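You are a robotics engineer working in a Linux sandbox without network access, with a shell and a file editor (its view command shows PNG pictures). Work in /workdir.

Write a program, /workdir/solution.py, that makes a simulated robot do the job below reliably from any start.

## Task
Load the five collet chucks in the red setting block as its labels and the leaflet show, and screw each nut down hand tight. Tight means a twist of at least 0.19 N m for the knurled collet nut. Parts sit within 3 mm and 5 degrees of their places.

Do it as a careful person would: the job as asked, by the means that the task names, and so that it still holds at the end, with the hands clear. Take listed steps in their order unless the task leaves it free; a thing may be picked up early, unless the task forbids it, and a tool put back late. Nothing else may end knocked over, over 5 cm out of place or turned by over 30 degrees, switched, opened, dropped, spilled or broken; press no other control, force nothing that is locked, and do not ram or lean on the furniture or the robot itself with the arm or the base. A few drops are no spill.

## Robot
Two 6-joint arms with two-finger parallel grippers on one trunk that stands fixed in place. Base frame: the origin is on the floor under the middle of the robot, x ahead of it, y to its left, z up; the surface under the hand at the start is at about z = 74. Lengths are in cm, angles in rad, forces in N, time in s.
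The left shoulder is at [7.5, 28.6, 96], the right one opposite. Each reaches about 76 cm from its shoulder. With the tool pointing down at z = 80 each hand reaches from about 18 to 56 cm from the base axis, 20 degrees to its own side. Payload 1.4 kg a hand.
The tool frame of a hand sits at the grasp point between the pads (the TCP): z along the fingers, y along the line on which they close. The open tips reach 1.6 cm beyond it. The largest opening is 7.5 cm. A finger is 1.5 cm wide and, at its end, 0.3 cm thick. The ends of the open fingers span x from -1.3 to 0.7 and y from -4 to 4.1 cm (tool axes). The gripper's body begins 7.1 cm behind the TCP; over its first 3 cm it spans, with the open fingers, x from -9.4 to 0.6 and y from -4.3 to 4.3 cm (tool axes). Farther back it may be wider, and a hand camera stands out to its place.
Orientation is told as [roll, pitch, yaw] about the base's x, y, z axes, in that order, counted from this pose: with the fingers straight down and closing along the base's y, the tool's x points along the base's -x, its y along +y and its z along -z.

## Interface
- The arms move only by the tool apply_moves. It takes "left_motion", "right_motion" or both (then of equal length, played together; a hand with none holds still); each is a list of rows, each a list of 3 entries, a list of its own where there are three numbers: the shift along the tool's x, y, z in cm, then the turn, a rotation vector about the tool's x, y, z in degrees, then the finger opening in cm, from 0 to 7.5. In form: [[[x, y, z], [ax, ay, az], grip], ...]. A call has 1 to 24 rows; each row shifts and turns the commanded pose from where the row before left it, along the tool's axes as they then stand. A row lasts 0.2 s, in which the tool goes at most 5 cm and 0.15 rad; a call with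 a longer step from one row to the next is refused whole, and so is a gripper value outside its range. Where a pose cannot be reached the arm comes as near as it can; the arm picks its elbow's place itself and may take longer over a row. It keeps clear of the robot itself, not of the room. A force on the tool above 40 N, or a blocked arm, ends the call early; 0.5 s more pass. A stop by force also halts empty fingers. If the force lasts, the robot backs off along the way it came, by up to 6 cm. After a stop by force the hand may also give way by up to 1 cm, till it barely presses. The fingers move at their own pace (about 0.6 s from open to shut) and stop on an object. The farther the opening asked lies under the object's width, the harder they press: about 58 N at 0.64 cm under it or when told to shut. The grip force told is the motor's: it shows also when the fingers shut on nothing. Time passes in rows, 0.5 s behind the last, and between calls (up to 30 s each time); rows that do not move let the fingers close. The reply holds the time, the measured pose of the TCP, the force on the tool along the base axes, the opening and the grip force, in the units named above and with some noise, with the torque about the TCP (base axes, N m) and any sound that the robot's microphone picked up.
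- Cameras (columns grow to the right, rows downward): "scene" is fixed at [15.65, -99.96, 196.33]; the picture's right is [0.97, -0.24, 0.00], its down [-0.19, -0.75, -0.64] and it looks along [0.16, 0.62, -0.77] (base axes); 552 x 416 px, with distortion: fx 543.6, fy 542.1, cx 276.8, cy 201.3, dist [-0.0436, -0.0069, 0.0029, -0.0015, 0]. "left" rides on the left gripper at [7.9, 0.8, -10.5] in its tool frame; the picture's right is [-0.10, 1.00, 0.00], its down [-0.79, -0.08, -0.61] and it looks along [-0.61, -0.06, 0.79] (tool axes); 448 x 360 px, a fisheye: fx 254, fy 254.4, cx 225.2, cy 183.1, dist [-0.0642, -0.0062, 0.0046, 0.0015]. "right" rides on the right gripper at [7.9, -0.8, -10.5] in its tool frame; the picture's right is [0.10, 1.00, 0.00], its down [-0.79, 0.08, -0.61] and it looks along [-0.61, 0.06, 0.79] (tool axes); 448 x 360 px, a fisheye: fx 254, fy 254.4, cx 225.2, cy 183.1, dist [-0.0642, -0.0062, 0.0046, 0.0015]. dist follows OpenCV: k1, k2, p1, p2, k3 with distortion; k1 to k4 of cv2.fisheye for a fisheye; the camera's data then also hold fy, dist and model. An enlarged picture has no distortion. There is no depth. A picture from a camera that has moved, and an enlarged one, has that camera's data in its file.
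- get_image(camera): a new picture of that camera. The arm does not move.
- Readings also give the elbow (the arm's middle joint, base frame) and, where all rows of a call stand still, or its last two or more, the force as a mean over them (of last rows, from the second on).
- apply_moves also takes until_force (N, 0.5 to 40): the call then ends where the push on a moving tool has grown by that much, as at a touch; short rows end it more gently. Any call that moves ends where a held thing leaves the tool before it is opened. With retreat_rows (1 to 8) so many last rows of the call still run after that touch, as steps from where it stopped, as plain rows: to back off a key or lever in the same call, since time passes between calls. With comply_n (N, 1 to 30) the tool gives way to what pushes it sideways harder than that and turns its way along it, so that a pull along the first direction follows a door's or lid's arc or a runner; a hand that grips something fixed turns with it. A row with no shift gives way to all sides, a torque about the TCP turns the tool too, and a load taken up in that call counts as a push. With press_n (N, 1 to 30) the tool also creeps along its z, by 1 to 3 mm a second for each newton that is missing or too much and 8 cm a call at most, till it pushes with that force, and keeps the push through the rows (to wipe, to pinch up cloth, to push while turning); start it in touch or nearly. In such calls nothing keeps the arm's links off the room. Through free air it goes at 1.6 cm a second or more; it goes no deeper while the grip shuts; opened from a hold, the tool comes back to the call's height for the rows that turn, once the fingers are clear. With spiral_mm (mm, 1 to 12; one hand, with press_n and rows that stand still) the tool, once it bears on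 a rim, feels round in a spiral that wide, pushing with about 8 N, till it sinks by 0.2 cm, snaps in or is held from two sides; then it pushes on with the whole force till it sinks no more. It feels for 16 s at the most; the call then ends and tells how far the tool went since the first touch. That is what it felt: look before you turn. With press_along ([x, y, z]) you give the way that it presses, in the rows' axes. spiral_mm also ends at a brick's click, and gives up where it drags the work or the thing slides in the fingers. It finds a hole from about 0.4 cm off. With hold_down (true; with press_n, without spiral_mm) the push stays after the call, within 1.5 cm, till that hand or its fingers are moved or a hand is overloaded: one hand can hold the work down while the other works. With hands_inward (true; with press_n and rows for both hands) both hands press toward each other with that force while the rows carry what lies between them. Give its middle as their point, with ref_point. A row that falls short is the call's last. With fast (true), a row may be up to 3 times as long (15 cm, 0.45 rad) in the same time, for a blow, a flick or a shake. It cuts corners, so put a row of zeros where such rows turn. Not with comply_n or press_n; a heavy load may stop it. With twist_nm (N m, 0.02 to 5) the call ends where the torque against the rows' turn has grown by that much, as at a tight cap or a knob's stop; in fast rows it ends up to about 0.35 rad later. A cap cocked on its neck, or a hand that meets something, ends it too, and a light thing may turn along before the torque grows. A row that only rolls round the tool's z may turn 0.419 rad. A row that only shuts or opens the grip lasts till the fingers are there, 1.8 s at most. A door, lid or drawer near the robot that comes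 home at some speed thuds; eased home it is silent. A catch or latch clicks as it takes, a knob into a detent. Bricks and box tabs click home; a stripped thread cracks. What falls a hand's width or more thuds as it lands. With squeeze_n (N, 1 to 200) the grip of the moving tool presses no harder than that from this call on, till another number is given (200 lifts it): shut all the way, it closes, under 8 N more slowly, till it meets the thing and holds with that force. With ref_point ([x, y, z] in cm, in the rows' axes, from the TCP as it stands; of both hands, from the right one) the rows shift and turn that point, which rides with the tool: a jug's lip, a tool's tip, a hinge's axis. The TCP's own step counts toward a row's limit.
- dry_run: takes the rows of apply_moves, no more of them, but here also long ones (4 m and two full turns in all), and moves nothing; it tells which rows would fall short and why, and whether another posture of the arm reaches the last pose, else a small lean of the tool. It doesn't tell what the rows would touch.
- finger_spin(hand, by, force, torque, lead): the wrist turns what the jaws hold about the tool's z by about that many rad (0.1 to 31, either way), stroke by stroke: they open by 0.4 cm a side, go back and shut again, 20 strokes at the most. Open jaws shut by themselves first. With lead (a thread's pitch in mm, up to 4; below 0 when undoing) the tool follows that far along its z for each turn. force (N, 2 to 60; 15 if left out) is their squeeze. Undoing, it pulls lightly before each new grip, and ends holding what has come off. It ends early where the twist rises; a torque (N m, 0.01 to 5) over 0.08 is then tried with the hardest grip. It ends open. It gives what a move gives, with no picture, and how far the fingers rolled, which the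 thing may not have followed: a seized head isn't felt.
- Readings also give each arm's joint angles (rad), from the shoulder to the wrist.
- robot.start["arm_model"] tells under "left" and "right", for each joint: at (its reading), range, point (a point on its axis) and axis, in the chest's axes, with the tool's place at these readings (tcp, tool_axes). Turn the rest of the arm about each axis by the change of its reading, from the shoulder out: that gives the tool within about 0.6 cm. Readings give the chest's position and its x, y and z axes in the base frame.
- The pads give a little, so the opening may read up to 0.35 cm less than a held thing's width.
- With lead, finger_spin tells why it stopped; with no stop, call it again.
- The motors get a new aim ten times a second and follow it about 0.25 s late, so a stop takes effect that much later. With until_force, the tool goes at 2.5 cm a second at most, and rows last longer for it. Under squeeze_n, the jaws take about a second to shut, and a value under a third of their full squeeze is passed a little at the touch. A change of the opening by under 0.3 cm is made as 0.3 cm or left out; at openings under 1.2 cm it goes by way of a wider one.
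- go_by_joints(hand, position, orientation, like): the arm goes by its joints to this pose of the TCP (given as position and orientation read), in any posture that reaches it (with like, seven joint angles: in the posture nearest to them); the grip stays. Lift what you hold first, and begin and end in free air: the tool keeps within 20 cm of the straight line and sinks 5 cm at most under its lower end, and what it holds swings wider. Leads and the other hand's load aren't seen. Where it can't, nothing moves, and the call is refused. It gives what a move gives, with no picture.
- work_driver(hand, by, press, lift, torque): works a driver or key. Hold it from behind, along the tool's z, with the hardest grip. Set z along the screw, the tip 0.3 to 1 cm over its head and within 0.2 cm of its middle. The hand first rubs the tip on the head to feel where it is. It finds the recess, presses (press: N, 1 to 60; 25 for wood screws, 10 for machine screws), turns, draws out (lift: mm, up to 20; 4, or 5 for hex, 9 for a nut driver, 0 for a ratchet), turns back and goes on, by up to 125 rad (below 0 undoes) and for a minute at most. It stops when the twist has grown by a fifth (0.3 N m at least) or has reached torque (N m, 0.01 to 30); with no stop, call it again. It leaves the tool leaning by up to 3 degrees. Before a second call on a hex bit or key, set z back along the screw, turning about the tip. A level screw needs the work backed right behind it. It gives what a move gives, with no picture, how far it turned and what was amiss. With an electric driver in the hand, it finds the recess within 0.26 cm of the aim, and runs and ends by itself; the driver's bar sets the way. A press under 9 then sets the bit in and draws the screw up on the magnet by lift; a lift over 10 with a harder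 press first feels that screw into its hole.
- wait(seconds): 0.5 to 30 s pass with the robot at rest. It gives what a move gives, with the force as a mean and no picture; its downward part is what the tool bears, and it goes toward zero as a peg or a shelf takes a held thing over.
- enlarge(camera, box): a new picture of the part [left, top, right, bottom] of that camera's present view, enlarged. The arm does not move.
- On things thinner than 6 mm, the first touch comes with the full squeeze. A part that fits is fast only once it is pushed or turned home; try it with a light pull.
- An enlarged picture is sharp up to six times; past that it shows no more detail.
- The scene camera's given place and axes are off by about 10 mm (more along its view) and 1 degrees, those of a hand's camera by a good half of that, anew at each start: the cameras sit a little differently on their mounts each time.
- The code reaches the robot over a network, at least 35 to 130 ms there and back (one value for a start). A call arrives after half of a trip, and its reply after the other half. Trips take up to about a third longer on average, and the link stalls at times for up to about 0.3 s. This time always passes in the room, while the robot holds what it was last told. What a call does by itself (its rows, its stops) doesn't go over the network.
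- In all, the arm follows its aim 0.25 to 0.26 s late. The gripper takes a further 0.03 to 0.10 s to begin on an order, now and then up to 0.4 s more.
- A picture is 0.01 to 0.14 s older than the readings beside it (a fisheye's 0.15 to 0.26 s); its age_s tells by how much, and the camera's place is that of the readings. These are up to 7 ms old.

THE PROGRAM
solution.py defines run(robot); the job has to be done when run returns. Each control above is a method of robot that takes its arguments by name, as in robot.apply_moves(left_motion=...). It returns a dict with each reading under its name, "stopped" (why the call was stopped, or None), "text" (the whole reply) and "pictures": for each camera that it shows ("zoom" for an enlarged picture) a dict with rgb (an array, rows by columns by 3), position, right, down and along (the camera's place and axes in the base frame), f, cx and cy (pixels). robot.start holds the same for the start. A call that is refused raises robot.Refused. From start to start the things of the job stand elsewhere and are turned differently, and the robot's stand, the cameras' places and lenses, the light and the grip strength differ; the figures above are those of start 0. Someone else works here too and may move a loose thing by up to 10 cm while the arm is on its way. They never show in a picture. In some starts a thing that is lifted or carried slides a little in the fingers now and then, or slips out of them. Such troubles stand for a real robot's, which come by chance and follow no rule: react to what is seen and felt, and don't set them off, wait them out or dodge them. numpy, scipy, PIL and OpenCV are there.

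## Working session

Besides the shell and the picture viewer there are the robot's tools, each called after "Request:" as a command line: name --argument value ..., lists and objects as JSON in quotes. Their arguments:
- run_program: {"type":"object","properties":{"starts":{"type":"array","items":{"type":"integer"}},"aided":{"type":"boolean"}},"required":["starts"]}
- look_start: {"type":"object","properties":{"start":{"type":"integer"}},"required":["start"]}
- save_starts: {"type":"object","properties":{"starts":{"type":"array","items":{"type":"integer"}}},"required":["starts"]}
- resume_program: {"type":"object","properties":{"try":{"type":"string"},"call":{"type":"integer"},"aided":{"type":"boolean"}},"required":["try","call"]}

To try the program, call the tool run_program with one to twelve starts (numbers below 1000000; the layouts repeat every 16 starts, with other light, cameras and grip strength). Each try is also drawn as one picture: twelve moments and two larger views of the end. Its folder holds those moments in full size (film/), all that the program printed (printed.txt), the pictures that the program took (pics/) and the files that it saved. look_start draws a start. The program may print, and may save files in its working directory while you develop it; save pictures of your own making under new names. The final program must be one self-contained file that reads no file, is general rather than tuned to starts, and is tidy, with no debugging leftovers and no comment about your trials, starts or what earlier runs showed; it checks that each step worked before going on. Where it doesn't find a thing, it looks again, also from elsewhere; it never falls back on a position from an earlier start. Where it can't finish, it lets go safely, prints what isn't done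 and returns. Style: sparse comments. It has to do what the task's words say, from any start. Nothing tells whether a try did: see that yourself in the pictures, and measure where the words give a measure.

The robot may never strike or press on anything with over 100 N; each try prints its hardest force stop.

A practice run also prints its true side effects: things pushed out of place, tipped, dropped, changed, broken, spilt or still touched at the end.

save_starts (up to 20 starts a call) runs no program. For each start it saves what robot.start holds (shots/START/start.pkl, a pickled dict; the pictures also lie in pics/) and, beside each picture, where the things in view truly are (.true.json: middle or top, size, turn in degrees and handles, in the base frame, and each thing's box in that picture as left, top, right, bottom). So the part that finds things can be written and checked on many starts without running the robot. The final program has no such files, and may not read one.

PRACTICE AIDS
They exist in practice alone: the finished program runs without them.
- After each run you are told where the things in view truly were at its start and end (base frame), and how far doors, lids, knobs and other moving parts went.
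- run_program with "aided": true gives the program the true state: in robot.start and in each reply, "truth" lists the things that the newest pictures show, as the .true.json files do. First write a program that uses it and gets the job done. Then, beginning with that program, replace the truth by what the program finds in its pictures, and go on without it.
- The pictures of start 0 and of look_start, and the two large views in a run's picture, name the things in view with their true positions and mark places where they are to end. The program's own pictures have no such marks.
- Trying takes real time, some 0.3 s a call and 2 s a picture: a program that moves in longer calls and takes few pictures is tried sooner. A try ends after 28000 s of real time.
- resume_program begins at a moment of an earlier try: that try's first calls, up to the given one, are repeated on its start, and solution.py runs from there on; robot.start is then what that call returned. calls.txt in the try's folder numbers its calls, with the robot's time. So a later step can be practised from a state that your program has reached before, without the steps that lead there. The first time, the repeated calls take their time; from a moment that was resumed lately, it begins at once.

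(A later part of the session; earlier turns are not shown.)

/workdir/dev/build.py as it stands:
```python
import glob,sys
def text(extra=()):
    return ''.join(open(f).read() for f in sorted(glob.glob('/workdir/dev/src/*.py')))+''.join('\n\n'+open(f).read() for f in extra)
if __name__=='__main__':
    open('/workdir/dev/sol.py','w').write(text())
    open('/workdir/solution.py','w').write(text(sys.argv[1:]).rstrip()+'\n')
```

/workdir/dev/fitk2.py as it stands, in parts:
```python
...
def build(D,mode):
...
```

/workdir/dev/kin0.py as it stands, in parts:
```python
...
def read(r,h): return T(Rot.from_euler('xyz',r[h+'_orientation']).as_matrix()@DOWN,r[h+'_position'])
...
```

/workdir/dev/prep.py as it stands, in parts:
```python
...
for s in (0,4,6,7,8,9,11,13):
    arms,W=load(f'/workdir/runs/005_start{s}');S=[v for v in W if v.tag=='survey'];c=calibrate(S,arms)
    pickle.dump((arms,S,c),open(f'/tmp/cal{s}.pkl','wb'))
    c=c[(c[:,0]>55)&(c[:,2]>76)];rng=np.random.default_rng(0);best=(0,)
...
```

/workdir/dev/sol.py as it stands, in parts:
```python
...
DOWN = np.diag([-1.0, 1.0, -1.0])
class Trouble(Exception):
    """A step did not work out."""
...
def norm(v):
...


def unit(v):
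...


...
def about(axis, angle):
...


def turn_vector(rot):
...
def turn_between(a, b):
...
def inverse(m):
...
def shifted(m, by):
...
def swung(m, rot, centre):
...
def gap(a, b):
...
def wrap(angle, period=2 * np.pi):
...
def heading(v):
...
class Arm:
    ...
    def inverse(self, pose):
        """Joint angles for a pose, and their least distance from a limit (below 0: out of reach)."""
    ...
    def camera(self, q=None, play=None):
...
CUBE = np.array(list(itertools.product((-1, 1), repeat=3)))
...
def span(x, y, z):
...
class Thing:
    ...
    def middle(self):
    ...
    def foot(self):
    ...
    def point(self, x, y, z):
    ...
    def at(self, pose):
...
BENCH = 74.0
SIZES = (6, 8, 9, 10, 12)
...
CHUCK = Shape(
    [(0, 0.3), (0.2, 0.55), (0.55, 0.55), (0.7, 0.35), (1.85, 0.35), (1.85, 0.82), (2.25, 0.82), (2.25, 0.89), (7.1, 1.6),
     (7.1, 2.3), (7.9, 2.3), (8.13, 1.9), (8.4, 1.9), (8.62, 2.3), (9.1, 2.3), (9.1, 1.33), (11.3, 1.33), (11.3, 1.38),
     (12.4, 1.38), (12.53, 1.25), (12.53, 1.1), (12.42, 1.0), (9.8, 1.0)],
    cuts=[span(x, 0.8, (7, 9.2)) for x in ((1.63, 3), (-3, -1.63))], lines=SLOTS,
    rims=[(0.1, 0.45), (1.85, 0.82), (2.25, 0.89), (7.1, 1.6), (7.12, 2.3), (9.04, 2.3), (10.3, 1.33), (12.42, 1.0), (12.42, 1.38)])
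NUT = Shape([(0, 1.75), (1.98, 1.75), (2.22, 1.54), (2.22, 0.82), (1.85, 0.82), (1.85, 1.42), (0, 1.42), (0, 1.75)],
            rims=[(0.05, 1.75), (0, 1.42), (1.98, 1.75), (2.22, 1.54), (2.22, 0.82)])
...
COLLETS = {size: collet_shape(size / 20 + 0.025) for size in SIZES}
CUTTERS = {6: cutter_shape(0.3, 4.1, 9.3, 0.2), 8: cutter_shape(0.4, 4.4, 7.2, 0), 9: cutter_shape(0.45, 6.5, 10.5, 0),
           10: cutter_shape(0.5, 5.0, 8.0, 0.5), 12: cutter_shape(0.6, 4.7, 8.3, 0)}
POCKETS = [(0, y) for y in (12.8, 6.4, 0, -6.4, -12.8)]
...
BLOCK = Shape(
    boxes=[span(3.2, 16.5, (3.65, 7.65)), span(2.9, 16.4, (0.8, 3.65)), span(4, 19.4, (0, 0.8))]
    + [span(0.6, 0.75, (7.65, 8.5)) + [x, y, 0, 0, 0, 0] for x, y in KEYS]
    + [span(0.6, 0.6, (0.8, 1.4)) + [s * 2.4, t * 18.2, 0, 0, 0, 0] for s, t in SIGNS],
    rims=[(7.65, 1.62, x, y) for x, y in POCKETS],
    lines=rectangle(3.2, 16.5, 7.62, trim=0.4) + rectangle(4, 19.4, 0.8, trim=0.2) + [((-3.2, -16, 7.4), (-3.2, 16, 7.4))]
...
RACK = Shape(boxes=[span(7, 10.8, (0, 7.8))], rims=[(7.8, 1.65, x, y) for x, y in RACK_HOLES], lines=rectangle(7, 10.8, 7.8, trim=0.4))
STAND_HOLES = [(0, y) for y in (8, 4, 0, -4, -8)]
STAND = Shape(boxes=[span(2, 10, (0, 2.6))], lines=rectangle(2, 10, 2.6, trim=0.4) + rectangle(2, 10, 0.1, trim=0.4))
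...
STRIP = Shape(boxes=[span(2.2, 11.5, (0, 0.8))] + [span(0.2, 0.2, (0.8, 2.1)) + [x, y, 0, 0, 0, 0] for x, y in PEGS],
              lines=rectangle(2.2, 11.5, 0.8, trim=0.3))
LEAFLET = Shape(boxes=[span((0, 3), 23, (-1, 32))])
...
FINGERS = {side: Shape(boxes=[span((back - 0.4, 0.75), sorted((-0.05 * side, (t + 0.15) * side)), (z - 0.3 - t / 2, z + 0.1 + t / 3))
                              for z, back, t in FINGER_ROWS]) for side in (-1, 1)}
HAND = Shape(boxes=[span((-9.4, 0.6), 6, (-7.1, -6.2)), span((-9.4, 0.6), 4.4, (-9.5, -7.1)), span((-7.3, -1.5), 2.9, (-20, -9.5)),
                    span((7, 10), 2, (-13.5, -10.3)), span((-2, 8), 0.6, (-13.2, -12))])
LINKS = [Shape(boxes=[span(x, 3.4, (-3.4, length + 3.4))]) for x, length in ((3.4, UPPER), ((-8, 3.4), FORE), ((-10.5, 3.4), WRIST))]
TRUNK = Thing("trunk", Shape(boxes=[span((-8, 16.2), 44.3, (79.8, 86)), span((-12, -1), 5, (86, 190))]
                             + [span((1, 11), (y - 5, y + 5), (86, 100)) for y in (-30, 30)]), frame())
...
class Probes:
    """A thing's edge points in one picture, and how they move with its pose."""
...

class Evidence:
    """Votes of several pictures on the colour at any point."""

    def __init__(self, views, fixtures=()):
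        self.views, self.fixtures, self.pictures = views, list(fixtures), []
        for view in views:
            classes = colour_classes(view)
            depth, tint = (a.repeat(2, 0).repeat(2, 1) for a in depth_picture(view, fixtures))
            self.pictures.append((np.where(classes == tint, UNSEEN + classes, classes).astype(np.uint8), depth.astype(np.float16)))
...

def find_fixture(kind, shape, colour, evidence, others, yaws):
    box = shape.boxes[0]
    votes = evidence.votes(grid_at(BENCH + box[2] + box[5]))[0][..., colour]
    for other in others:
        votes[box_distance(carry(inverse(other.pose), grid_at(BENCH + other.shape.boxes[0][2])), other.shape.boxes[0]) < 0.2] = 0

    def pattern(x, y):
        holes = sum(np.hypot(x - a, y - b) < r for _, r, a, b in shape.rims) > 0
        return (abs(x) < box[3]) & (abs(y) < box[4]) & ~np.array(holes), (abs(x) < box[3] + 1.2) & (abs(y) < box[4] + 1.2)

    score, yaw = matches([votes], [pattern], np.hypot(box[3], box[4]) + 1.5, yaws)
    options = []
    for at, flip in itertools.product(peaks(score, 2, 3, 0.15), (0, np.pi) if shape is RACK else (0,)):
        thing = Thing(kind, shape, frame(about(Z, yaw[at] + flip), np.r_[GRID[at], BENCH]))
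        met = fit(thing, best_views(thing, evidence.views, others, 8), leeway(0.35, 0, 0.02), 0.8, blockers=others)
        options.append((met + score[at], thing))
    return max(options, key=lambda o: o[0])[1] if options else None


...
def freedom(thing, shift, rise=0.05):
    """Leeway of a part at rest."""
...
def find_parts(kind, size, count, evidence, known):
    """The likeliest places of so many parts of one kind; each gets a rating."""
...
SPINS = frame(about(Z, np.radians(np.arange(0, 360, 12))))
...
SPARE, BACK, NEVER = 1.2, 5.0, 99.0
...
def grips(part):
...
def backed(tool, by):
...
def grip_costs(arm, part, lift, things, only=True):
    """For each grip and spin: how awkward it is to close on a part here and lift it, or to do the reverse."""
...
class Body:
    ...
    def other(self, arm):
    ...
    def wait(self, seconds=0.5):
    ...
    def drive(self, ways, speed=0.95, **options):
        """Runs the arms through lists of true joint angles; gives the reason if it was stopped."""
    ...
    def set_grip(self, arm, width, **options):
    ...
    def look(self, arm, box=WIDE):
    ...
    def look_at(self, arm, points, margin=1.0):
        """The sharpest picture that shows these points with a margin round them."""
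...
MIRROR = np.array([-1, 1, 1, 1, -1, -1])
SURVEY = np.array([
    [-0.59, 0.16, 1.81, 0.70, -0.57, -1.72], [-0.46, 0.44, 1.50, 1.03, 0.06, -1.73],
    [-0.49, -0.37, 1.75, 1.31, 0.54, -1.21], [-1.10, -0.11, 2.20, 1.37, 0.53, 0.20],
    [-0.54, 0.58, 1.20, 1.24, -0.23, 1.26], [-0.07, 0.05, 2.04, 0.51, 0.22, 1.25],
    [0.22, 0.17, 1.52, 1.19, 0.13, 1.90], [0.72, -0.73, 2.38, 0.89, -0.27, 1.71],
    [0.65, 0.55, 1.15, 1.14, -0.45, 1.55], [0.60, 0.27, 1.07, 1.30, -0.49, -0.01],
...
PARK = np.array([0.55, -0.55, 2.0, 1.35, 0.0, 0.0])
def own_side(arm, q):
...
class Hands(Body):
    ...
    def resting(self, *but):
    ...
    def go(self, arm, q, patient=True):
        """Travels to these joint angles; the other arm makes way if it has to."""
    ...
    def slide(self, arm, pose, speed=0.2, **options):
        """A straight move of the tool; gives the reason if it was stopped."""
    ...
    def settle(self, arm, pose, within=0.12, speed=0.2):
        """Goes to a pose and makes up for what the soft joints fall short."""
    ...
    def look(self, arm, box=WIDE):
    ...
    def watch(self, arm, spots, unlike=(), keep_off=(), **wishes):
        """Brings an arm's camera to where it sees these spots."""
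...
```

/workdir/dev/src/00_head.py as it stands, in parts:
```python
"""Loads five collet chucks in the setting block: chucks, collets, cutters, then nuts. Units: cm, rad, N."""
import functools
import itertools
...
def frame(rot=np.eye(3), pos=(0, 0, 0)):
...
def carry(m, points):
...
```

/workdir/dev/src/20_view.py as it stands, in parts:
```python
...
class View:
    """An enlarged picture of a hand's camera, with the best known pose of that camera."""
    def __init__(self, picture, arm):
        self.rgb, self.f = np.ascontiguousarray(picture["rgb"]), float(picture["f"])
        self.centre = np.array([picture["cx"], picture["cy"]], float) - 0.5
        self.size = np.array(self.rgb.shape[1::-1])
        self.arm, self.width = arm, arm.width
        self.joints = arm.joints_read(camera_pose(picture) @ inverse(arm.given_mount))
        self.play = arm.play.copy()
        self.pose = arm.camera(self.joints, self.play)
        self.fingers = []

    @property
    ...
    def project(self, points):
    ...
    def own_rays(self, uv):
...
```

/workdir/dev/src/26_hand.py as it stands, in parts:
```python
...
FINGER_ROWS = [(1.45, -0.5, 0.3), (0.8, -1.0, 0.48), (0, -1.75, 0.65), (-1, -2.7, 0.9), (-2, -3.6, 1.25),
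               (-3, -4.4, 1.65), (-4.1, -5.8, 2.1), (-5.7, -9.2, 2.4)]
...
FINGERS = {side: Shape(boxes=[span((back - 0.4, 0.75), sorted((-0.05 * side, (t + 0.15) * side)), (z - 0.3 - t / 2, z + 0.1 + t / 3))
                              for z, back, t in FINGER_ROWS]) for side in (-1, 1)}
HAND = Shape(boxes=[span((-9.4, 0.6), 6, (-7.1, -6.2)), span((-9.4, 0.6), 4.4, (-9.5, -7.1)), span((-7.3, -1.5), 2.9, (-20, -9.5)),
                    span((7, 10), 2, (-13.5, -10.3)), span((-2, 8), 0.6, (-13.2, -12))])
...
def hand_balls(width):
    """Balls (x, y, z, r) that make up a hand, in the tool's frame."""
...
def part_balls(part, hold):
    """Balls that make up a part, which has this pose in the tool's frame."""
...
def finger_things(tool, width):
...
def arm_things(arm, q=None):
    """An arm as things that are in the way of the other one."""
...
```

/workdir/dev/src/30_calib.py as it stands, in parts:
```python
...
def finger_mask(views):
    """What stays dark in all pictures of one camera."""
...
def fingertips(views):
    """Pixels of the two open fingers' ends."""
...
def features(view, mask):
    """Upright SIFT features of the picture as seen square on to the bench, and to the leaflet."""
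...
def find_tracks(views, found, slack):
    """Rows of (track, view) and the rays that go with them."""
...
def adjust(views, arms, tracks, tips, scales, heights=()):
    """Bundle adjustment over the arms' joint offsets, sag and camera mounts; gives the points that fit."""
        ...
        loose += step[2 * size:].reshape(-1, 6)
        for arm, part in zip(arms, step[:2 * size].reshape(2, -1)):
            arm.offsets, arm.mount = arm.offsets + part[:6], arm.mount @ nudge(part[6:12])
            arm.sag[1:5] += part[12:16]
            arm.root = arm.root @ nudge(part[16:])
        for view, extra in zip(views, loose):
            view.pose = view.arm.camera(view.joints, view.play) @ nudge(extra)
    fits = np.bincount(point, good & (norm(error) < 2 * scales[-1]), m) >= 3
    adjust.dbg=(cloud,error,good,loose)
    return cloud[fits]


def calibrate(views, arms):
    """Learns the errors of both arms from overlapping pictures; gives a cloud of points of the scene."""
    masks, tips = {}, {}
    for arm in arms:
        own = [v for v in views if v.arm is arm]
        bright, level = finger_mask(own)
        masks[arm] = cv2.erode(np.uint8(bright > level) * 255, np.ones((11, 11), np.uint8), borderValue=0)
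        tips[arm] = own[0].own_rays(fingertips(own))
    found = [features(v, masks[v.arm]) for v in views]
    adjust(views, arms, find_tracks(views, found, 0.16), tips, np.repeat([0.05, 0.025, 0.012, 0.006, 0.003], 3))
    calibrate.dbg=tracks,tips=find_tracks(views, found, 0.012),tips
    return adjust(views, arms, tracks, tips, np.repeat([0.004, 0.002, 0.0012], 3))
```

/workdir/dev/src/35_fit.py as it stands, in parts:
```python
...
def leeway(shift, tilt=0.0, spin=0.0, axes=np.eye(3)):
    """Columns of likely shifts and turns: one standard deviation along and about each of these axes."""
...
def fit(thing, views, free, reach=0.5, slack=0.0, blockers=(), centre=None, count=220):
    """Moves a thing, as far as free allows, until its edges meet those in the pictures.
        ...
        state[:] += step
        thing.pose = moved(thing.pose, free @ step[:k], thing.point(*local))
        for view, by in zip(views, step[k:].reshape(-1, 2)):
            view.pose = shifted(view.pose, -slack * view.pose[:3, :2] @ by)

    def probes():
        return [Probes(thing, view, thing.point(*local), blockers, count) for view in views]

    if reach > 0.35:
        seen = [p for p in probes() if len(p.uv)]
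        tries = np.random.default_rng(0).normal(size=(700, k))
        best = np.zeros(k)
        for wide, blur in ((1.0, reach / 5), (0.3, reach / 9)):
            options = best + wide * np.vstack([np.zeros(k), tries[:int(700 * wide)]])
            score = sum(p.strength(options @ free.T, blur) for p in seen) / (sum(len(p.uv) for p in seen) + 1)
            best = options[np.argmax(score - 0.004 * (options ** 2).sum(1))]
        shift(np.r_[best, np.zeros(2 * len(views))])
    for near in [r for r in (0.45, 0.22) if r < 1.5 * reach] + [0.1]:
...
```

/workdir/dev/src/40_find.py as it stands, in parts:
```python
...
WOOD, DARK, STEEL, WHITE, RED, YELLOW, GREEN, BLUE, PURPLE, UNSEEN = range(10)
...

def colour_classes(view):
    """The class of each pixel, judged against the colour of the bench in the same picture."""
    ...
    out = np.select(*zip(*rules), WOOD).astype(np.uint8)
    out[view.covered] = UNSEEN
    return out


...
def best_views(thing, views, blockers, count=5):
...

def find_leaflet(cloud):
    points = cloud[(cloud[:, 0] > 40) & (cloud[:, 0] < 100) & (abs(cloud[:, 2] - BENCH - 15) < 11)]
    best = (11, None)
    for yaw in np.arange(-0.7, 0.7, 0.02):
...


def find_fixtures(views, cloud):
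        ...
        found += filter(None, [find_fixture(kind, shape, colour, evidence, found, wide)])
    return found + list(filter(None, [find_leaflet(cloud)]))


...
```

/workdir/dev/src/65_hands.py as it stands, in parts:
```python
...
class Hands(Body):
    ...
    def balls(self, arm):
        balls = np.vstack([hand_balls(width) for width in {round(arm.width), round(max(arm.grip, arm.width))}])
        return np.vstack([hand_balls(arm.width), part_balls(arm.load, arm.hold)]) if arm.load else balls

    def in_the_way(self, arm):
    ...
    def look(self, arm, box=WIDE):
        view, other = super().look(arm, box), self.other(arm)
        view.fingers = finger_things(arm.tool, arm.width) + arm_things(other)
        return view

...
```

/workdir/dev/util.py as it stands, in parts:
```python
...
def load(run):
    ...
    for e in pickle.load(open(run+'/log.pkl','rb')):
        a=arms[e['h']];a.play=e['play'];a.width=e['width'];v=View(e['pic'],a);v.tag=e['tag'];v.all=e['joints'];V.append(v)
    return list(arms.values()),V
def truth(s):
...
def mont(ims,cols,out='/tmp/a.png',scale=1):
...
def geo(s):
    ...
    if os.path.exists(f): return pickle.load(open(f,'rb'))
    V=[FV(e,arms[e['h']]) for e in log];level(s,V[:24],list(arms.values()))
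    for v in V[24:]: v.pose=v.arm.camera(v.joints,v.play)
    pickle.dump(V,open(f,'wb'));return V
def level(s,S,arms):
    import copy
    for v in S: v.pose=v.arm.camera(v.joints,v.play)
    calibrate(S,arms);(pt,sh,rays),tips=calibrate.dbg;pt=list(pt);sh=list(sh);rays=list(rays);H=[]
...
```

```bash
cd /workdir/dev; python3 - <<'E'
p='/workdir/dev/src/30_calib.py';s=open(p).read()
s=s.replace("    adjust.dbg=(cloud,error,good,loose)\n","")
a=s.index('def calibrate(')
s=s[:a]+'''def calibrate(views, arms):
    """Learns the errors of both arms from overlapping pictures; gives the tracks, the fingertips and a cloud of points."""
    masks, tips = {}, {}
    for arm in arms:
        own = [v for v in views if v.arm is arm]
        bright, level = finger_mask(own)
        masks[arm] = cv2.erode(np.uint8(bright > level) * 255, np.ones((11, 11), np.uint8), borderValue=0)
        tips[arm] = own[0].own_rays(fingertips(own))
    found = [features(v, masks[v.arm]) for v in views]
    adjust(views, arms, find_tracks(views, found, 0.16), tips, np.repeat([0.05, 0.025, 0.012, 0.006, 0.003], 3))
    tracks = find_tracks(views, found, 0.012)
    return tracks, tips, adjust(views, arms, tracks, tips, np.repeat([0.004, 0.002, 0.0012], 3))


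'''
open(p,'w').write(s)
p='/workdir/dev/src/35_fit.py';s=open(p).read()
s=s.replace("    if reach > 0.35:\n","    if reach > 0.35 and k:\n")
open(p,'w').write(s)
p='/workdir/dev/src/20_view.py';s=open(p).read()
s=s.replace("        self.fingers = []\n","        self.fingers = finger_things(arm.tool, arm.width)\n")
open(p,'w').write(s)
p='/workdir/dev/src/65_hands.py';s=open(p).read()
s=s.replace("view.fingers = finger_things(arm.tool, arm.width) + arm_things(other)","view.fingers += arm_things(other)")
s=s.replace('''        balls = np.vstack([hand_balls(width) for width in {round(arm.width), round(max(arm.grip, arm.width))}])
        return np.vstack([hand_balls(arm.width), part_balls(arm.load, arm.hold)]) if arm.load else balls
''','''        more = [part_balls(arm.load, arm.hold)] if arm.load else [hand_balls(arm.grip)] * (abs(arm.grip - arm.width) > 0.5)
        return np.vstack([hand_balls(arm.width)] + more)
''')
open(p,'w').write(s)
p='/workdir/dev/src/40_find.py';s=open(p).read()
s=s.replace("    out[view.covered] = UNSEEN\n","    out[covered(view)] = UNSEEN\n")
s=s.replace('''def colour_classes(view):''','''def covered(view):
    """The pixels that the robot's hands and arms take up."""
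    mask = np.zeros(view.rgb.shape[:2], np.uint8)
    for thing in view.fingers:
        for box in thing.shape.boxes:
            corners = carry(thing.pose, box[:3] + box[3:] * CUBE)
            if ((corners - view.eye) @ view.pose[:3, 2]).min() > 1:
                cv2.fillConvexPoly(mask, cv2.convexHull(np.int32(np.clip(view.project(corners), -4000, 4000))), 1)
    return mask > 0


def colour_classes(view):''')
s=s.replace('''def find_leaflet(cloud):
    points = cloud[(cloud[:, 0] > 40) & (cloud[:, 0] < 100) & (abs(cloud[:, 2] - BENCH - 15) < 11)]
''','''def find_leaflet(cloud, block):
    points = cloud[(abs(cloud[:, 0] - block.foot[0] - 26) < 20) & (abs(cloud[:, 2] - BENCH - 15) < 12)]
''').replace("[find_leaflet(cloud)]","[find_leaflet(cloud, found[0])]")
s+='''def level(views, arms, tracks, tips, things):
    """Calibrates again, now with the known heights of things that rest on the bench."""
    rows, heights = [], []
    for thing in things:
        number = tracks[0].max() + 1 + len(heights)
        trials = [(views.index(view), copy.copy(view)) for view in best_views(thing, views, things, 7)]
        seen = [(number, i, trial.own_rays(trial.project(thing.middle))) for i, trial in trials
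                if fit(thing, [trial], leeway(0), 0.35, 0.2, things, count=120) > 0.4]
        if len(seen) > 2:
            rows += seen
            heights.append((number, thing.middle[2] + BENCH - thing.foot[2] if thing.shape.boxes else thing.middle[2]))
    if rows:
        adjust(views, arms, [np.concatenate([a, b]) for a, b in zip(tracks, zip(*rows))], tips, np.repeat([0.004, 0.002, 0.0012], 3), heights)


'''
open(p,'w').write(s)
p='/workdir/dev/src/00_head.py';s=open(p).read()
s=s.replace("import functools","import copy\nimport functools");open(p,'w').write(s)
p='/workdir/dev/src/26_hand.py';s=open(p).read()
s=s.replace('''for z, back, t in FINGER_ROWS]) for side in (-1, 1)}''','''for z, back, t in FINGER_ROWS] + [span((-9.4, 0.6), sorted((-4 * side, 2.5 * side)), (-9.5, -6.3))])
           for side in (-1, 1)}''').replace("span((-9.4, 0.6), 6, (-7.1, -6.2)), span((-9.4, 0.6), 4.4, (-9.5, -7.1)), ","span((-9.4, 0.6), 4.4, (-9.5, -7.1)), ")
open(p,'w').write(s)
E
python3 build.py; sed -i 's/c=calibrate(S,arms)/tr,tips,c=calibrate(S,arms)/; s/pickle.dump((arms,S,c)/pickle.dump((arms,S,c,tr,tips)/' prep.py; sed -i '/^    c=c\[/,$d' prep.py; ls /workdir/runs/005*/log.pkl
python3 - <<'E'
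p='/workdir/dev/util.py';s=open(p).read()
s=s.replace("a.play=e['play'];a.width=e['width'];v=View(e['pic'],a);","a.play=e['play'];a.width=e['width'];v=View(e['pic'],a);v.fingers=finger_things(v.tool,v.width);")
open(p,'w').write(s)
E
sed -i 's/^    pickle.dump/    for v in S: v.fingers=finger_things(v.tool,v.width)\n    pickle.dump/' prep.py; time python3 prep.py
cat > q.py <<'E'
from util import *
import time
for s in (0,7,9,11):
    arms,S,c,tr,tips=pickle.load(open(f'/tmp/cal{s}.pkl','rb'))
    t0=time.time();F=find_fixtures(S,c);print(s,[(f.kind,f.foot[2].round(2)) for f in F[:4]],F[-1].foot,round(time.time()-t0,1))
    t0=time.time();level(S,arms,tr,tips,F[:4]);print(round(time.time()-t0,1))
    for f in F[:4]: fit(f,best_views(f,S,F,8),leeway(.3,0,.01),.6,blockers=F)
    print(s,[(f.kind,f.foot[2].round(2)) for f in F[:4]])
    out=[]
    for t in truth(s):
        if 'collet' in t['name'].split()[-1] and t['tilt']==0 or 'nut' in t['name']:
            c0=np.r_[t['centre'][:2],t['foot_top_z'][0]];th=Thing('x',NUT if 'nut' in t['name'] else COLLETS[8],frame(pos=c0))
            m=fit(th,best_views(th,S,F,7),leeway(.7),1.5,blockers=F);out.append(np.r_[th.foot-c0,m])
    print(np.array(out).T)
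v=S[3];im=v.rgb.copy();im[covered(v)]//=2;im[covered(v),1]+=60;mont([im],1)
E
python3 q.py
```

```text
/workdir/runs/005_start0/log.pkl
/workdir/runs/005_start11/log.pkl
/workdir/runs/005_start13/log.pkl
/workdir/runs/005_start4/log.pkl
/workdir/runs/005_start6/log.pkl
/workdir/runs/005_start7/log.pkl
/workdir/runs/005_start8/log.pkl
/workdir/runs/005_start9/log.pkl
0 [('block', np.float64(74.04)), ('rack', np.float64(73.89)), ('stand', np.float64(73.89)), ('strip', np.float64(73.9))] [68.78 -6.4  74.  ] 3.7
real	0m34.972s
user	0m34.147s
sys	0m0.731s
Traceback (most recent call last):
  File "/workdir/dev/q.py", line 6, in <module>
    t0=time.time();level(S,arms,tr,tips,F[:4]);print(round(time.time()-t0,1))
                   ~~~~~^^^^^^^^^^^^^^^^^^^^^^
TypeError: level() takes 3 positional arguments but 5 were given
```

```bash
cd /workdir/dev; sed -i 's/^def level(s,S,arms)/def level0(s,S,arms)/; s/level(s,V/level0(s,V/' util.py; python3 q.py
```

```text
0 [('block', np.float64(74.04)), ('rack', np.float64(73.89)), ('stand', np.float64(73.89)), ('strip', np.float64(73.9))] [68.78 -6.4  74.  ] 3.8
0.7
0 [('block', np.float64(74.1)), ('rack', np.float64(73.96)), ('stand', np.float64(73.98)), ('strip', np.float64(74.0))]
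[[ 0.15  0.18  0.11  0.16  0.18]
 [-0.03 -0.11 -0.09  0.07 -0.04]
 [-0.18 -0.15 -0.12  0.07 -0.13]
 [ 0.79  0.7   0.69  0.58  0.77]]
7 [('block', np.float64(74.25)), ('rack', np.float64(74.04)), ('stand', np.float64(74.13)), ('strip', np.float64(74.08))] [75.49  4.28 74.  ] 3.7
0.8
7 [('block', np.float64(74.09)), ('rack', np.float64(73.98)), ('stand', np.float64(73.99)), ('strip', np.float64(73.98))]
[[-0.12 -0.04 -0.01  0.01 -0.03 -0.06]
 [-0.07 -0.03  0.02  0.02  0.02  0.01]
 [-0.04  0.1   0.05 -0.01  0.11 -0.04]
 [ 0.83  0.7   0.7   0.67  0.69  0.83]]
9 [('block', np.float64(73.69)), ('rack', np.float64(73.71)), ('stand', np.float64(73.5)), ('strip', np.float64(73.63))] [74.08 -5.54 74.  ] 3.7
0.7
9 [('block', np.float64(74.06)), ('rack', np.float64(73.98)), ('stand', np.float64(73.92)), ('strip', np.float64(74.01))]
[[-0.26 -0.21 -0.31 -0.24 -0.29]
 [-0.13 -0.19 -0.18 -0.08 -0.23]
 [ 0.13  0.08 -0.02  0.11 -0.1 ]
 [ 0.71  0.69  0.69  0.61  0.83]]
11 [('block', np.float64(74.32)), ('rack', np.float64(74.31)), ('stand', np.float64(74.25)), ('strip', np.float64(74.22))] [ 52.78 -13.18  74.  ] 3.4
0.7
11 [('block', np.float64(74.05)), ('rack', np.float64(74.06)), ('stand', np.float64(74.03)), ('strip', np.float64(74.04))]
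[[-1.15 -1.14 -1.3  -1.27]
 [ 0.18  0.21  0.29  0.36]
 [ 0.25 -0.06  0.08 -0.01]
 [ 0.7   0.71  0.71  0.86]]
```

```bash
cd /workdir/dev; cat > src/70_handle.py <<'E'
# ---------------------------------------------------------------- picking up and putting in

HOVER = 1.2


@dataclass(eq=False)
class Seat:
    """Where a part goes: its pose on a holder, and the heights above that where it enters and where it is let go."""
    holder: Thing
    local: np.ndarray
    mouth: float
    drop: float

    def pose(self, height=0.0):
        return shifted(self.holder.pose @ self.local, height * self.holder.axis)


@dataclass
class Move:
    cost: float
    arm: Arm
    grip: int
    take: int
    give: int


class Handler(Hands):
    def note(self, *what):
        pass

    def plan(self, part, lift, seat):
        """The least awkward way to bring a part straight to a seat."""
        things, moves = self.resting(part) + [TRUNK], []
        for arm in self.arms:
            take = grip_costs(arm, part, lift, things)
            give = grip_costs(arm, part.at(seat.pose(seat.drop)), seat.mouth - seat.drop + HOVER + 0.5, things, take.min(1) < NEVER)
            total = take.min(1) + give.min(1) + grips(part)[2]
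            best = total.argmin()
            moves.append(Move(total[best], arm, best, take[best].argmin(), give[best].argmin()))
        return min(moves, key=lambda move: move.cost)

    def close_on(self, arm, part, grip, spin):
        pose, width, _ = (column[grip] for column in grips(part))
        arm.grip = width + SPARE
        self.go(arm, arm.inverse(backed(part.pose @ SPINS[spin] @ pose, BACK))[0])
        view, before = self.look_at(arm, part.corners, 1.0), part.pose
        met = fit(part, [view], freedom(part, 0.25, 0.03), 0.7, blockers=self.resting())
        self.note("pregrasp", [view], [part], met, part.foot - before[:3, 3])
        tool = part.pose @ SPINS[spin] @ pose
        self.settle(arm, backed(tool, 1.5), 0.25, 0.3)
        self.settle(arm, tool)
        self.set_grip(arm, 0)
        hold = inverse(arm.tool) @ part.pose
        centre = carry(hold, [pose[2, 3] * Z])[0]
        hold = swung(hold, turn_between(hold[:3, 2], unit(hold[:3, 2] * [1, 0, 1])), centre)
        arm.load, arm.hold = part, shifted(hold, -centre[1] * Y)
        self.note("closed", [], [], arm.width, width, gap(tool, arm.tool))

    def pick(self, move, part, lift):
        self.close_on(move.arm, part, move.grip, move.take)
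        self.slide(move.arm, shifted(move.arm.tool, lift * Z), 0.3)

    def aim(self, arm, seat, height, within):
        """Lines the held part up with its seat at this height, as both cameras see it."""
        part = arm.load
        for attempt in range(4):
            spots = [part.foot, part.point(0, 0, min(part.shape.length, 8)), seat.pose(seat.mouth - 1.5)[:3, 3]]
            views = [self.look_at(eye, spots, part.shape.radius + 0.8) for eye in self.arms]
            known = fit(seat.holder, views, leeway(0), 0.45, 0.25, self.things)
            free = leeway((0.25, 0.1, 0.25), (0.012, 0.05), 0.012, arm.tool[:3, :3])
            before = part.pose
            met = fit(part, views, free, 0.7 if attempt == 0 else 0.3, blockers=self.things, centre=arm.tool[:3, 3])
            arm.hold = inverse(arm.tool) @ part.pose
            goal = seat.pose(height)
            off, lean = goal[:3, 3] - part.foot, turn_between(part.axis, goal[:3, 2])
            self.note("aim", views, [part, seat.holder], known, met, part.foot - before[:3, 3], np.degrees(gap(before, part.pose)[3:]), off, np.degrees(turn_vector(lean)))
            if norm(off[:2]) < within and norm(turn_vector(lean)) < 0.02:
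                return
            self.settle(arm, shifted(swung(arm.tool, lean, part.foot), off), 0.7 * within, 0.15)

    def bring(self, move, seat):
        arm, part = move.arm, move.arm.load
        turned = SPINS[move.give] @ inverse(SPINS[move.take])
        tools = [seat.pose(height) @ turned @ inverse(arm.hold) for height in (seat.mouth + HOVER, seat.drop)]
        self.go(arm, arm.inverse(tools[0])[0])
        keep_off = [t for tool in (tools[1], backed(tools[1], BACK)) for t in arm_things(arm, arm.inverse(tool)[0])]
        mouth = seat.pose(seat.mouth)[:3, 3]
        ring = about(Z, np.arange(6) * np.pi / 3)[..., 0] * (part.shape.radius * (part.kind != "chuck") + 0.3)
        self.watch(self.other(arm), np.vstack([mouth + ring + h * Z for h in (0.2, 1.4)]), [arm.camera()[:3, 3]], keep_off, steep=0.45)

    def release(self, arm, width):
        self.set_grip(arm, width)
        arm.load = None
        self.slide(arm, backed(arm.tool, BACK), 0.3)


E
cat > harness.py <<'E'
import pickle, time, os, traceback
np.set_printoptions(precision=2, suppress=True, linewidth=220)


class Spy:
    def __init__(self, robot, log):
        self._r, self._log, self.start, self.Refused, self.n = robot, log, robot.start, robot.Refused, 0

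    def __getattr__(self, name):
        def call(**kw):
            r = getattr(self._r, name)(**kw)
            self.n += 1
            if r.get("stopped") or len(set(kw) - {"left_motion", "right_motion", "camera", "box", "seconds"}):
                print("  call", self.n, name, {k: v for k, v in kw.items() if "motion" not in k}, "->", r.get("stopped"), "|", r["text"].split("clock")[0][:300].replace("\n", " "), file=self._log, flush=True)
            if "sound" in r["text"]:
                print("  SOUND", self.n, r["text"][r["text"].index("sound"):][:120].replace("\n", " "), file=self._log, flush=True)
            return r
        return call


def fmt(x):
    if isinstance(x, (float, np.floating)): return "%.2f" % x
    if isinstance(x, Thing): return "%s%s@%s" % (x.kind, x.size or "", x.middle.round(1))
    if isinstance(x, Arm): return x.name
    if isinstance(x, (list, tuple)): return "(" + " ".join(map(fmt, x)) + ")"
    return str(x)


SHAPES = dict(block=BLOCK, rack=RACK, stand=STAND, strip=STRIP, leaflet=LEAFLET, chuck=CHUCK, nut=NUT, **{"collet%d" % z: COLLETS[z] for z in SIZES}, **{"cutter%d" % z: CUTTERS[z] for z in SIZES})
SHAPES.update(fl=FINGERS[1], fr=FINGERS[-1], hand=HAND, **{"link%d" % i: s for i, s in enumerate(LINKS)})


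class Pick(pickle.Pickler):
    def persistent_id(self, o):
        if isinstance(o, Shape):
            for k, v in SHAPES.items():
                if v is o: return k
        if o is TRUNK: return "TRUNK"
        if isinstance(o, Spy) or hasattr(o, "write"): return "none"

    def reducer_override(self, o):
        if type(o).__name__ in ("Arm", "View", "Thing", "Seat", "Move", "Evidence") and not isinstance(o, type):
            return (str, (type(o).__name__,)) if False else NotImplemented
        return NotImplemented


def flat(o, memo):
    """Plain containers only, so that any later version of the code can load it."""
    if id(o) in memo: return memo[id(o)]
    if isinstance(o, Shape):
        return {"__shape": [k for k, v in SHAPES.items() if v is o][0]}
    if type(o).__name__ in ("Arm", "View", "Thing", "Seat", "Move", "Station"):
        memo[id(o)] = d = {"__cls": type(o).__name__}
        d["v"] = {k: flat(v, memo) for k, v in vars(o).items()}
        return d
    if isinstance(o, dict): return {"__dict": [(flat(k, memo), flat(v, memo)) for k, v in o.items()]}
    if isinstance(o, (list, tuple, set)): return type(o)(flat(v, memo) for v in o) if not isinstance(o, set) else {"__set": [flat(v, memo) for v in o]}
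    return o


def unflat(o, memo):
    if isinstance(o, dict):
        if id(o) in memo: return memo[id(o)]
        if "__shape" in o: return SHAPES[o["__shape"]]
        if "__set" in o: return {unflat(v, memo) for v in o["__set"]}
        if "__dict" in o: return {unflat(k, memo): unflat(v, memo) for k, v in o["__dict"]}
        memo[id(o)] = x = object.__new__(globals()[o["__cls"]])
        vars(x).update({k: unflat(v, memo) for k, v in o["v"].items()})
        return x
    if isinstance(o, (list, tuple)): return type(o)(unflat(v, memo) for v in o)
    return o


def overlay(v, things, blockers=(), sc=1):
    im = (255 * (v.rgb / 255.) ** 0.7).astype(np.uint8)
    if sc != 1: im = cv2.resize(im, None, fx=sc, fy=sc, interpolation=cv2.INTER_CUBIC)
    for t, col in zip(things, itertools.cycle([(255, 0, 255), (0, 255, 0), (0, 200, 255)])):
        if not len(t.shape.rims) + len(t.shape.lines): continue
        for u in Probes(t, v, t.middle, list(blockers), 130).uv:
            cv2.circle(im, tuple(np.int32((u * sc + (sc - 1) / 2) * 16)), 12, col, -1, cv2.LINE_AA, 4)
    return im


def spied(cls):
    class Dev(cls):
        SKIP = ("robot", "log", "reply", "t0", "evidence", "shot", "c0")

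        def __init__(self, robot, resume=None):
            self.log, self.t0, self.shot, self.c0 = open("log.txt", "a"), time.time(), 0, time.process_time()
            if resume is None:
                super().__init__(Spy(robot, self.log))
            else:
                self.robot, self.reply = Spy(robot, self.log), robot.start
                n, state = pickle.load(open(resume, "rb"))
                vars(self).update(unflat(state, {}))
                self.robot.n = n
                self.take(robot.wait(seconds=0.5)); self.robot.n += 1

        def note(self, tag, views=(), things=(), *what):
            name = ""
            if len(views):
                self.shot += 1
                name = "n%03d_%s" % (self.shot, tag)
                ims = [overlay(v, things, getattr(self, "things", [])) for v in views]
                cv2.imwrite(name + ".jpg", np.hstack(ims)[..., ::-1], [cv2.IMWRITE_JPEG_QUALITY, 88])
                pickle.dump(flat((list(views), list(things), list(self.things)), {}), open(name + ".pkl", "wb"))
            print("[%d t%.0f r%.0f c%.0f]" % (self.robot.n, self.reply["clock"], time.time() - self.t0, time.process_time() - self.c0), name or tag, *map(fmt, what), file=self.log, flush=True)

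        def save(self, tag=""):
            pickle.dump((self.robot.n, flat({k: v for k, v in vars(self).items() if k not in self.SKIP}, {})), open("state%04d.pkl" % self.robot.n, "wb"))
            self.note("SAVED " + tag)

        def feel(self, arm):
            return np.array(self.reply.get(arm.name + "_mean force", self.reply[arm.name + "_ft_force"])), np.array(self.reply[arm.name + "_torque"])
    return Dev
E
python3 - <<'E'
p='/workdir/dev/harness.py';s=open(p).read()
a=s.index('class Pick(');b=s.index('def flat(')
open(p,'w').write(s[:a]+s[b:])
E
cat > x_phys1.py <<'E'
def first_look(job):
    L, R = job.arms; views = []
    job.drive({R: [own_side(R, PARK)]})
    for ql, qr in zip(SURVEY, SURVEY[::-1]):
        job.drive({L: [ql], R: [qr * MIRROR]})
        views += [job.look(a) for a in job.arms]
    tracks, tips, cloud = calibrate(views, job.arms)
    F = find_fixtures(views, cloud); level(views, job.arms, tracks, tips, F[:4])
    for f in F[:4]:
        f.pose[2, 3] = BENCH
        fit(f, best_views(f, views, F, 8), leeway((.3, .3, 0), 0, .01), .6, blockers=F)
    ev = Evidence(views, F); known = []
    for kind, size, n in [('chuck', 0, 5), ('nut', 0, 5)] + [('collet', z, 1) for z in SIZES]:
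        known += [t for t in find_parts(kind, size, n, ev, known)[:n] if t.rating > .44 and 13 < t.middle[0] < 74 and (size != 12 or t.upright)]
    known += [Thing('cutter', CUTTERS[z], frame(pos=F[2].point(x, y, .4)), z) for z, (x, y) in zip((10, 6, 12, 9, 8), STAND_HOLES)]
    job.things, job.views = F + known, views
    job.note("found", [], [], job.things)
    job.save("survey")


def shot(job, arm, thing, tag, z=True, spin=0):
    views = [job.look_at(a, thing.corners, 1.0) for a in job.arms]
    met = fit(thing, views, leeway((.15, .15, .5), .02, spin), 0.9, blockers=job.things)
    job.note(tag, views, [thing], met, "foot", thing.foot, "axis", thing.axis, "yaw", np.degrees(heading(thing.pose[:3, 0])))


def lower(job, arm, total, step):
    done = 0; top = arm.tool.copy()
    while done < total - 1e-6:
        by = min(step(total - done), total - done); done += by
        z0 = arm.tool[2, 3]
        st = job.slide(arm, shifted(arm.tool, -by * Z), 0.1)
        job.note("lower", [], [], by, "went", z0 - arm.tool[2, 3], "sum", arm.tool[:3, 3] - top[:3, 3], "foot", arm.load.foot, *job.feel(arm), st)
        if st or top[2, 3] - arm.tool[2, 3] < done - 0.6: break


def run(robot):
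    job = spied(Handler)(robot)
    try:
        first_look(job)
        block = job.things[0]; K = 3
        seat = Seat(block, frame(pos=np.r_[POCKETS[K], 0.55]), 7.1, 0.85)
        options = [(job.plan(t, 9 if t.upright else 3, seat), t) for t in job.things if t.kind == "chuck"]
        move, chuck = min(options, key=lambda o: o[0].cost); arm = move.arm
        job.note("plan", [], [], move.cost, arm, move.grip, chuck, np.degrees(turn_vector(grips(chuck)[0][move.grip][:3, :3] @ DOWN)))
        job.pick(move, chuck, 9 if chuck.upright else 3)
        job.bring(move, seat); job.aim(arm, seat, seat.mouth + HOVER, 0.2); job.save("chuck hover")
        lower(job, arm, 8.5, lambda left: 3 if left > 4 else 0.5)
        job.release(arm, 4.5)
        chuck.pose = seat.pose(0.85)
        best = max((fit(t, [job.look_at(arm, chuck.corners, 1.0)], leeway((.1, .1, .3), .02, .3), .9, blockers=job.resting(chuck)), i, t)
                   for i, t in enumerate([chuck.at(chuck.pose @ frame(about(Z, a))) for a in (0, 1.05, 2.1)]))
        chuck.pose = best[2].pose
        shot(job, arm, chuck, "chuck_in", spin=.1); job.save("chuck on keys")
        # turn it
        for attempt in range(2):
            need = wrap(heading(block.pose[:3, 0]) - heading(chuck.pose[:3, 0]), np.pi)
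            if chuck.foot[2] < 75: break
            n = int(abs(need) / np.radians(12)) + 2; sign = int(np.sign(need)); opts = []
            for a in job.arms:
                c = grip_costs(a, chuck.at(shifted(chuck.pose, -.85 * Z)), 1.0, job.resting(chuck) + [TRUNK]) + grips(chuck)[2][:, None]
                c = np.max([np.roll(c, -sign * i, 1) for i in range(n + 1)], 0); g, sp = np.unravel_index(c.argmin(), c.shape); opts.append((c[g, sp], a.name, a, g, sp))
            c, _, arm, g, sp = min(opts); job.note("turnplan", [], [], c, arm, np.degrees(need), np.degrees(turn_vector(grips(chuck)[0][g][:3, :3] @ DOWN)))
            job.close_on(arm, chuck, g, sp); centre = chuck.foot.copy(); t0 = arm.tool.copy()
            steps = [max(abs(need) - .2, 0.01)] + [.07] * 6; done = 0
            for by in steps:
                done += by
                way = [arm.inverse(swung(arm.tool, about(Z, sign * b), centre))[0] for b in np.linspace(0, by, 6)[1:]]
                st = job.drive({arm: way}, .6 if by > .1 else .12, press_n=4, press_along=(arm.tool[:3, :3].T @ -Z).tolist())
                job.note("turn", [], [], np.degrees(done), np.degrees(turn_vector(arm.tool[:3, :3] @ t0[:3, :3].T)), "foot", chuck.foot - centre, *job.feel(arm), st)
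                if chuck.foot[2] < centre[2] - .4: break
            job.release(arm, 4.5); shot(job, arm, chuck, "chuck_turned", spin=.1)
        job.save("chuck down")
        chuck.pose = seat.pose(chuck.foot[2] - seat.pose()[2, 3])
        size = SIZES[K]; holder = chuck
        for kind, local, mouth, drop, lift in (("collet", 9.8, 2.72, 1.4, 3), ("cutter", 0.0, 3.66, 1.8, 3.5)):
            part = [t for t in job.things if t.kind == kind and t.size == size][0]
            seat = Seat(holder, frame(pos=local * Z), mouth, drop); move = job.plan(part, lift, seat); arm = move.arm
            job.note("plan", [], [], move.cost, arm, move.grip, part, np.degrees(turn_vector(grips(part)[0][move.grip][:3, :3] @ DOWN)))
            if move.cost > 50: raise Trouble("no plan")
            job.pick(move, part, lift); job.bring(move, seat); job.aim(arm, seat, seat.mouth + .6, 0.06); job.save(kind + " hover")
            lower(job, arm, .6 + mouth - drop, lambda left: .5)
            job.release(arm, 2 * part.shape.radius + 1.2); part.pose = seat.pose(.3)
            shot(job, arm, part, kind + "_in"); job.save(kind + " in"); holder = part
        cutter = holder
        seat = Seat(cutter, frame(pos=(chuck.foot[2] + 12.5 - cutter.foot[2]) * Z), cutter.foot[2] + cutter.shape.length - chuck.foot[2] - 12.5, 0.0)
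        options = [(job.plan(t, 3, seat), t) for t in job.things if t.kind == "nut"]
        move, nut = min(options, key=lambda o: o[0].cost); arm = move.arm
        job.note("plan", [], [], move.cost, arm, move.grip, nut, np.degrees(turn_vector(grips(nut)[0][move.grip][:3, :3] @ DOWN)))
        job.pick(move, nut, 3); job.bring(move, seat); job.aim(arm, seat, seat.mouth + .6, 0.06); job.save("nut hover")
        lower(job, arm, seat.mouth + .6 + .9, lambda left: 1.5 if left > 2.8 else .3); job.save("nut down")
        job.release(arm, 4.7); shot(job, arm, nut, "nut_on"); job.save("nut on")
    except Exception:
        traceback.print_exc(file=job.log); job.log.flush(); print("failed")
E
python3 - <<'E'
p='/workdir/dev/build.py';s=open(p).read()
s=s.replace("open('/workdir/dev/sol.py','w').write(text())","open('/workdir/dev/sol.py','w').write(text(['/workdir/dev/harness.py']))")
open(p,'w').write(s)
E
python3 build.py harness.py x_phys1.py; python3 -c "import sol"; python3 -m pyflakes /workdir/solution.py 2>&1 | head
```

```text
python3.13: No module named pyflakes
```

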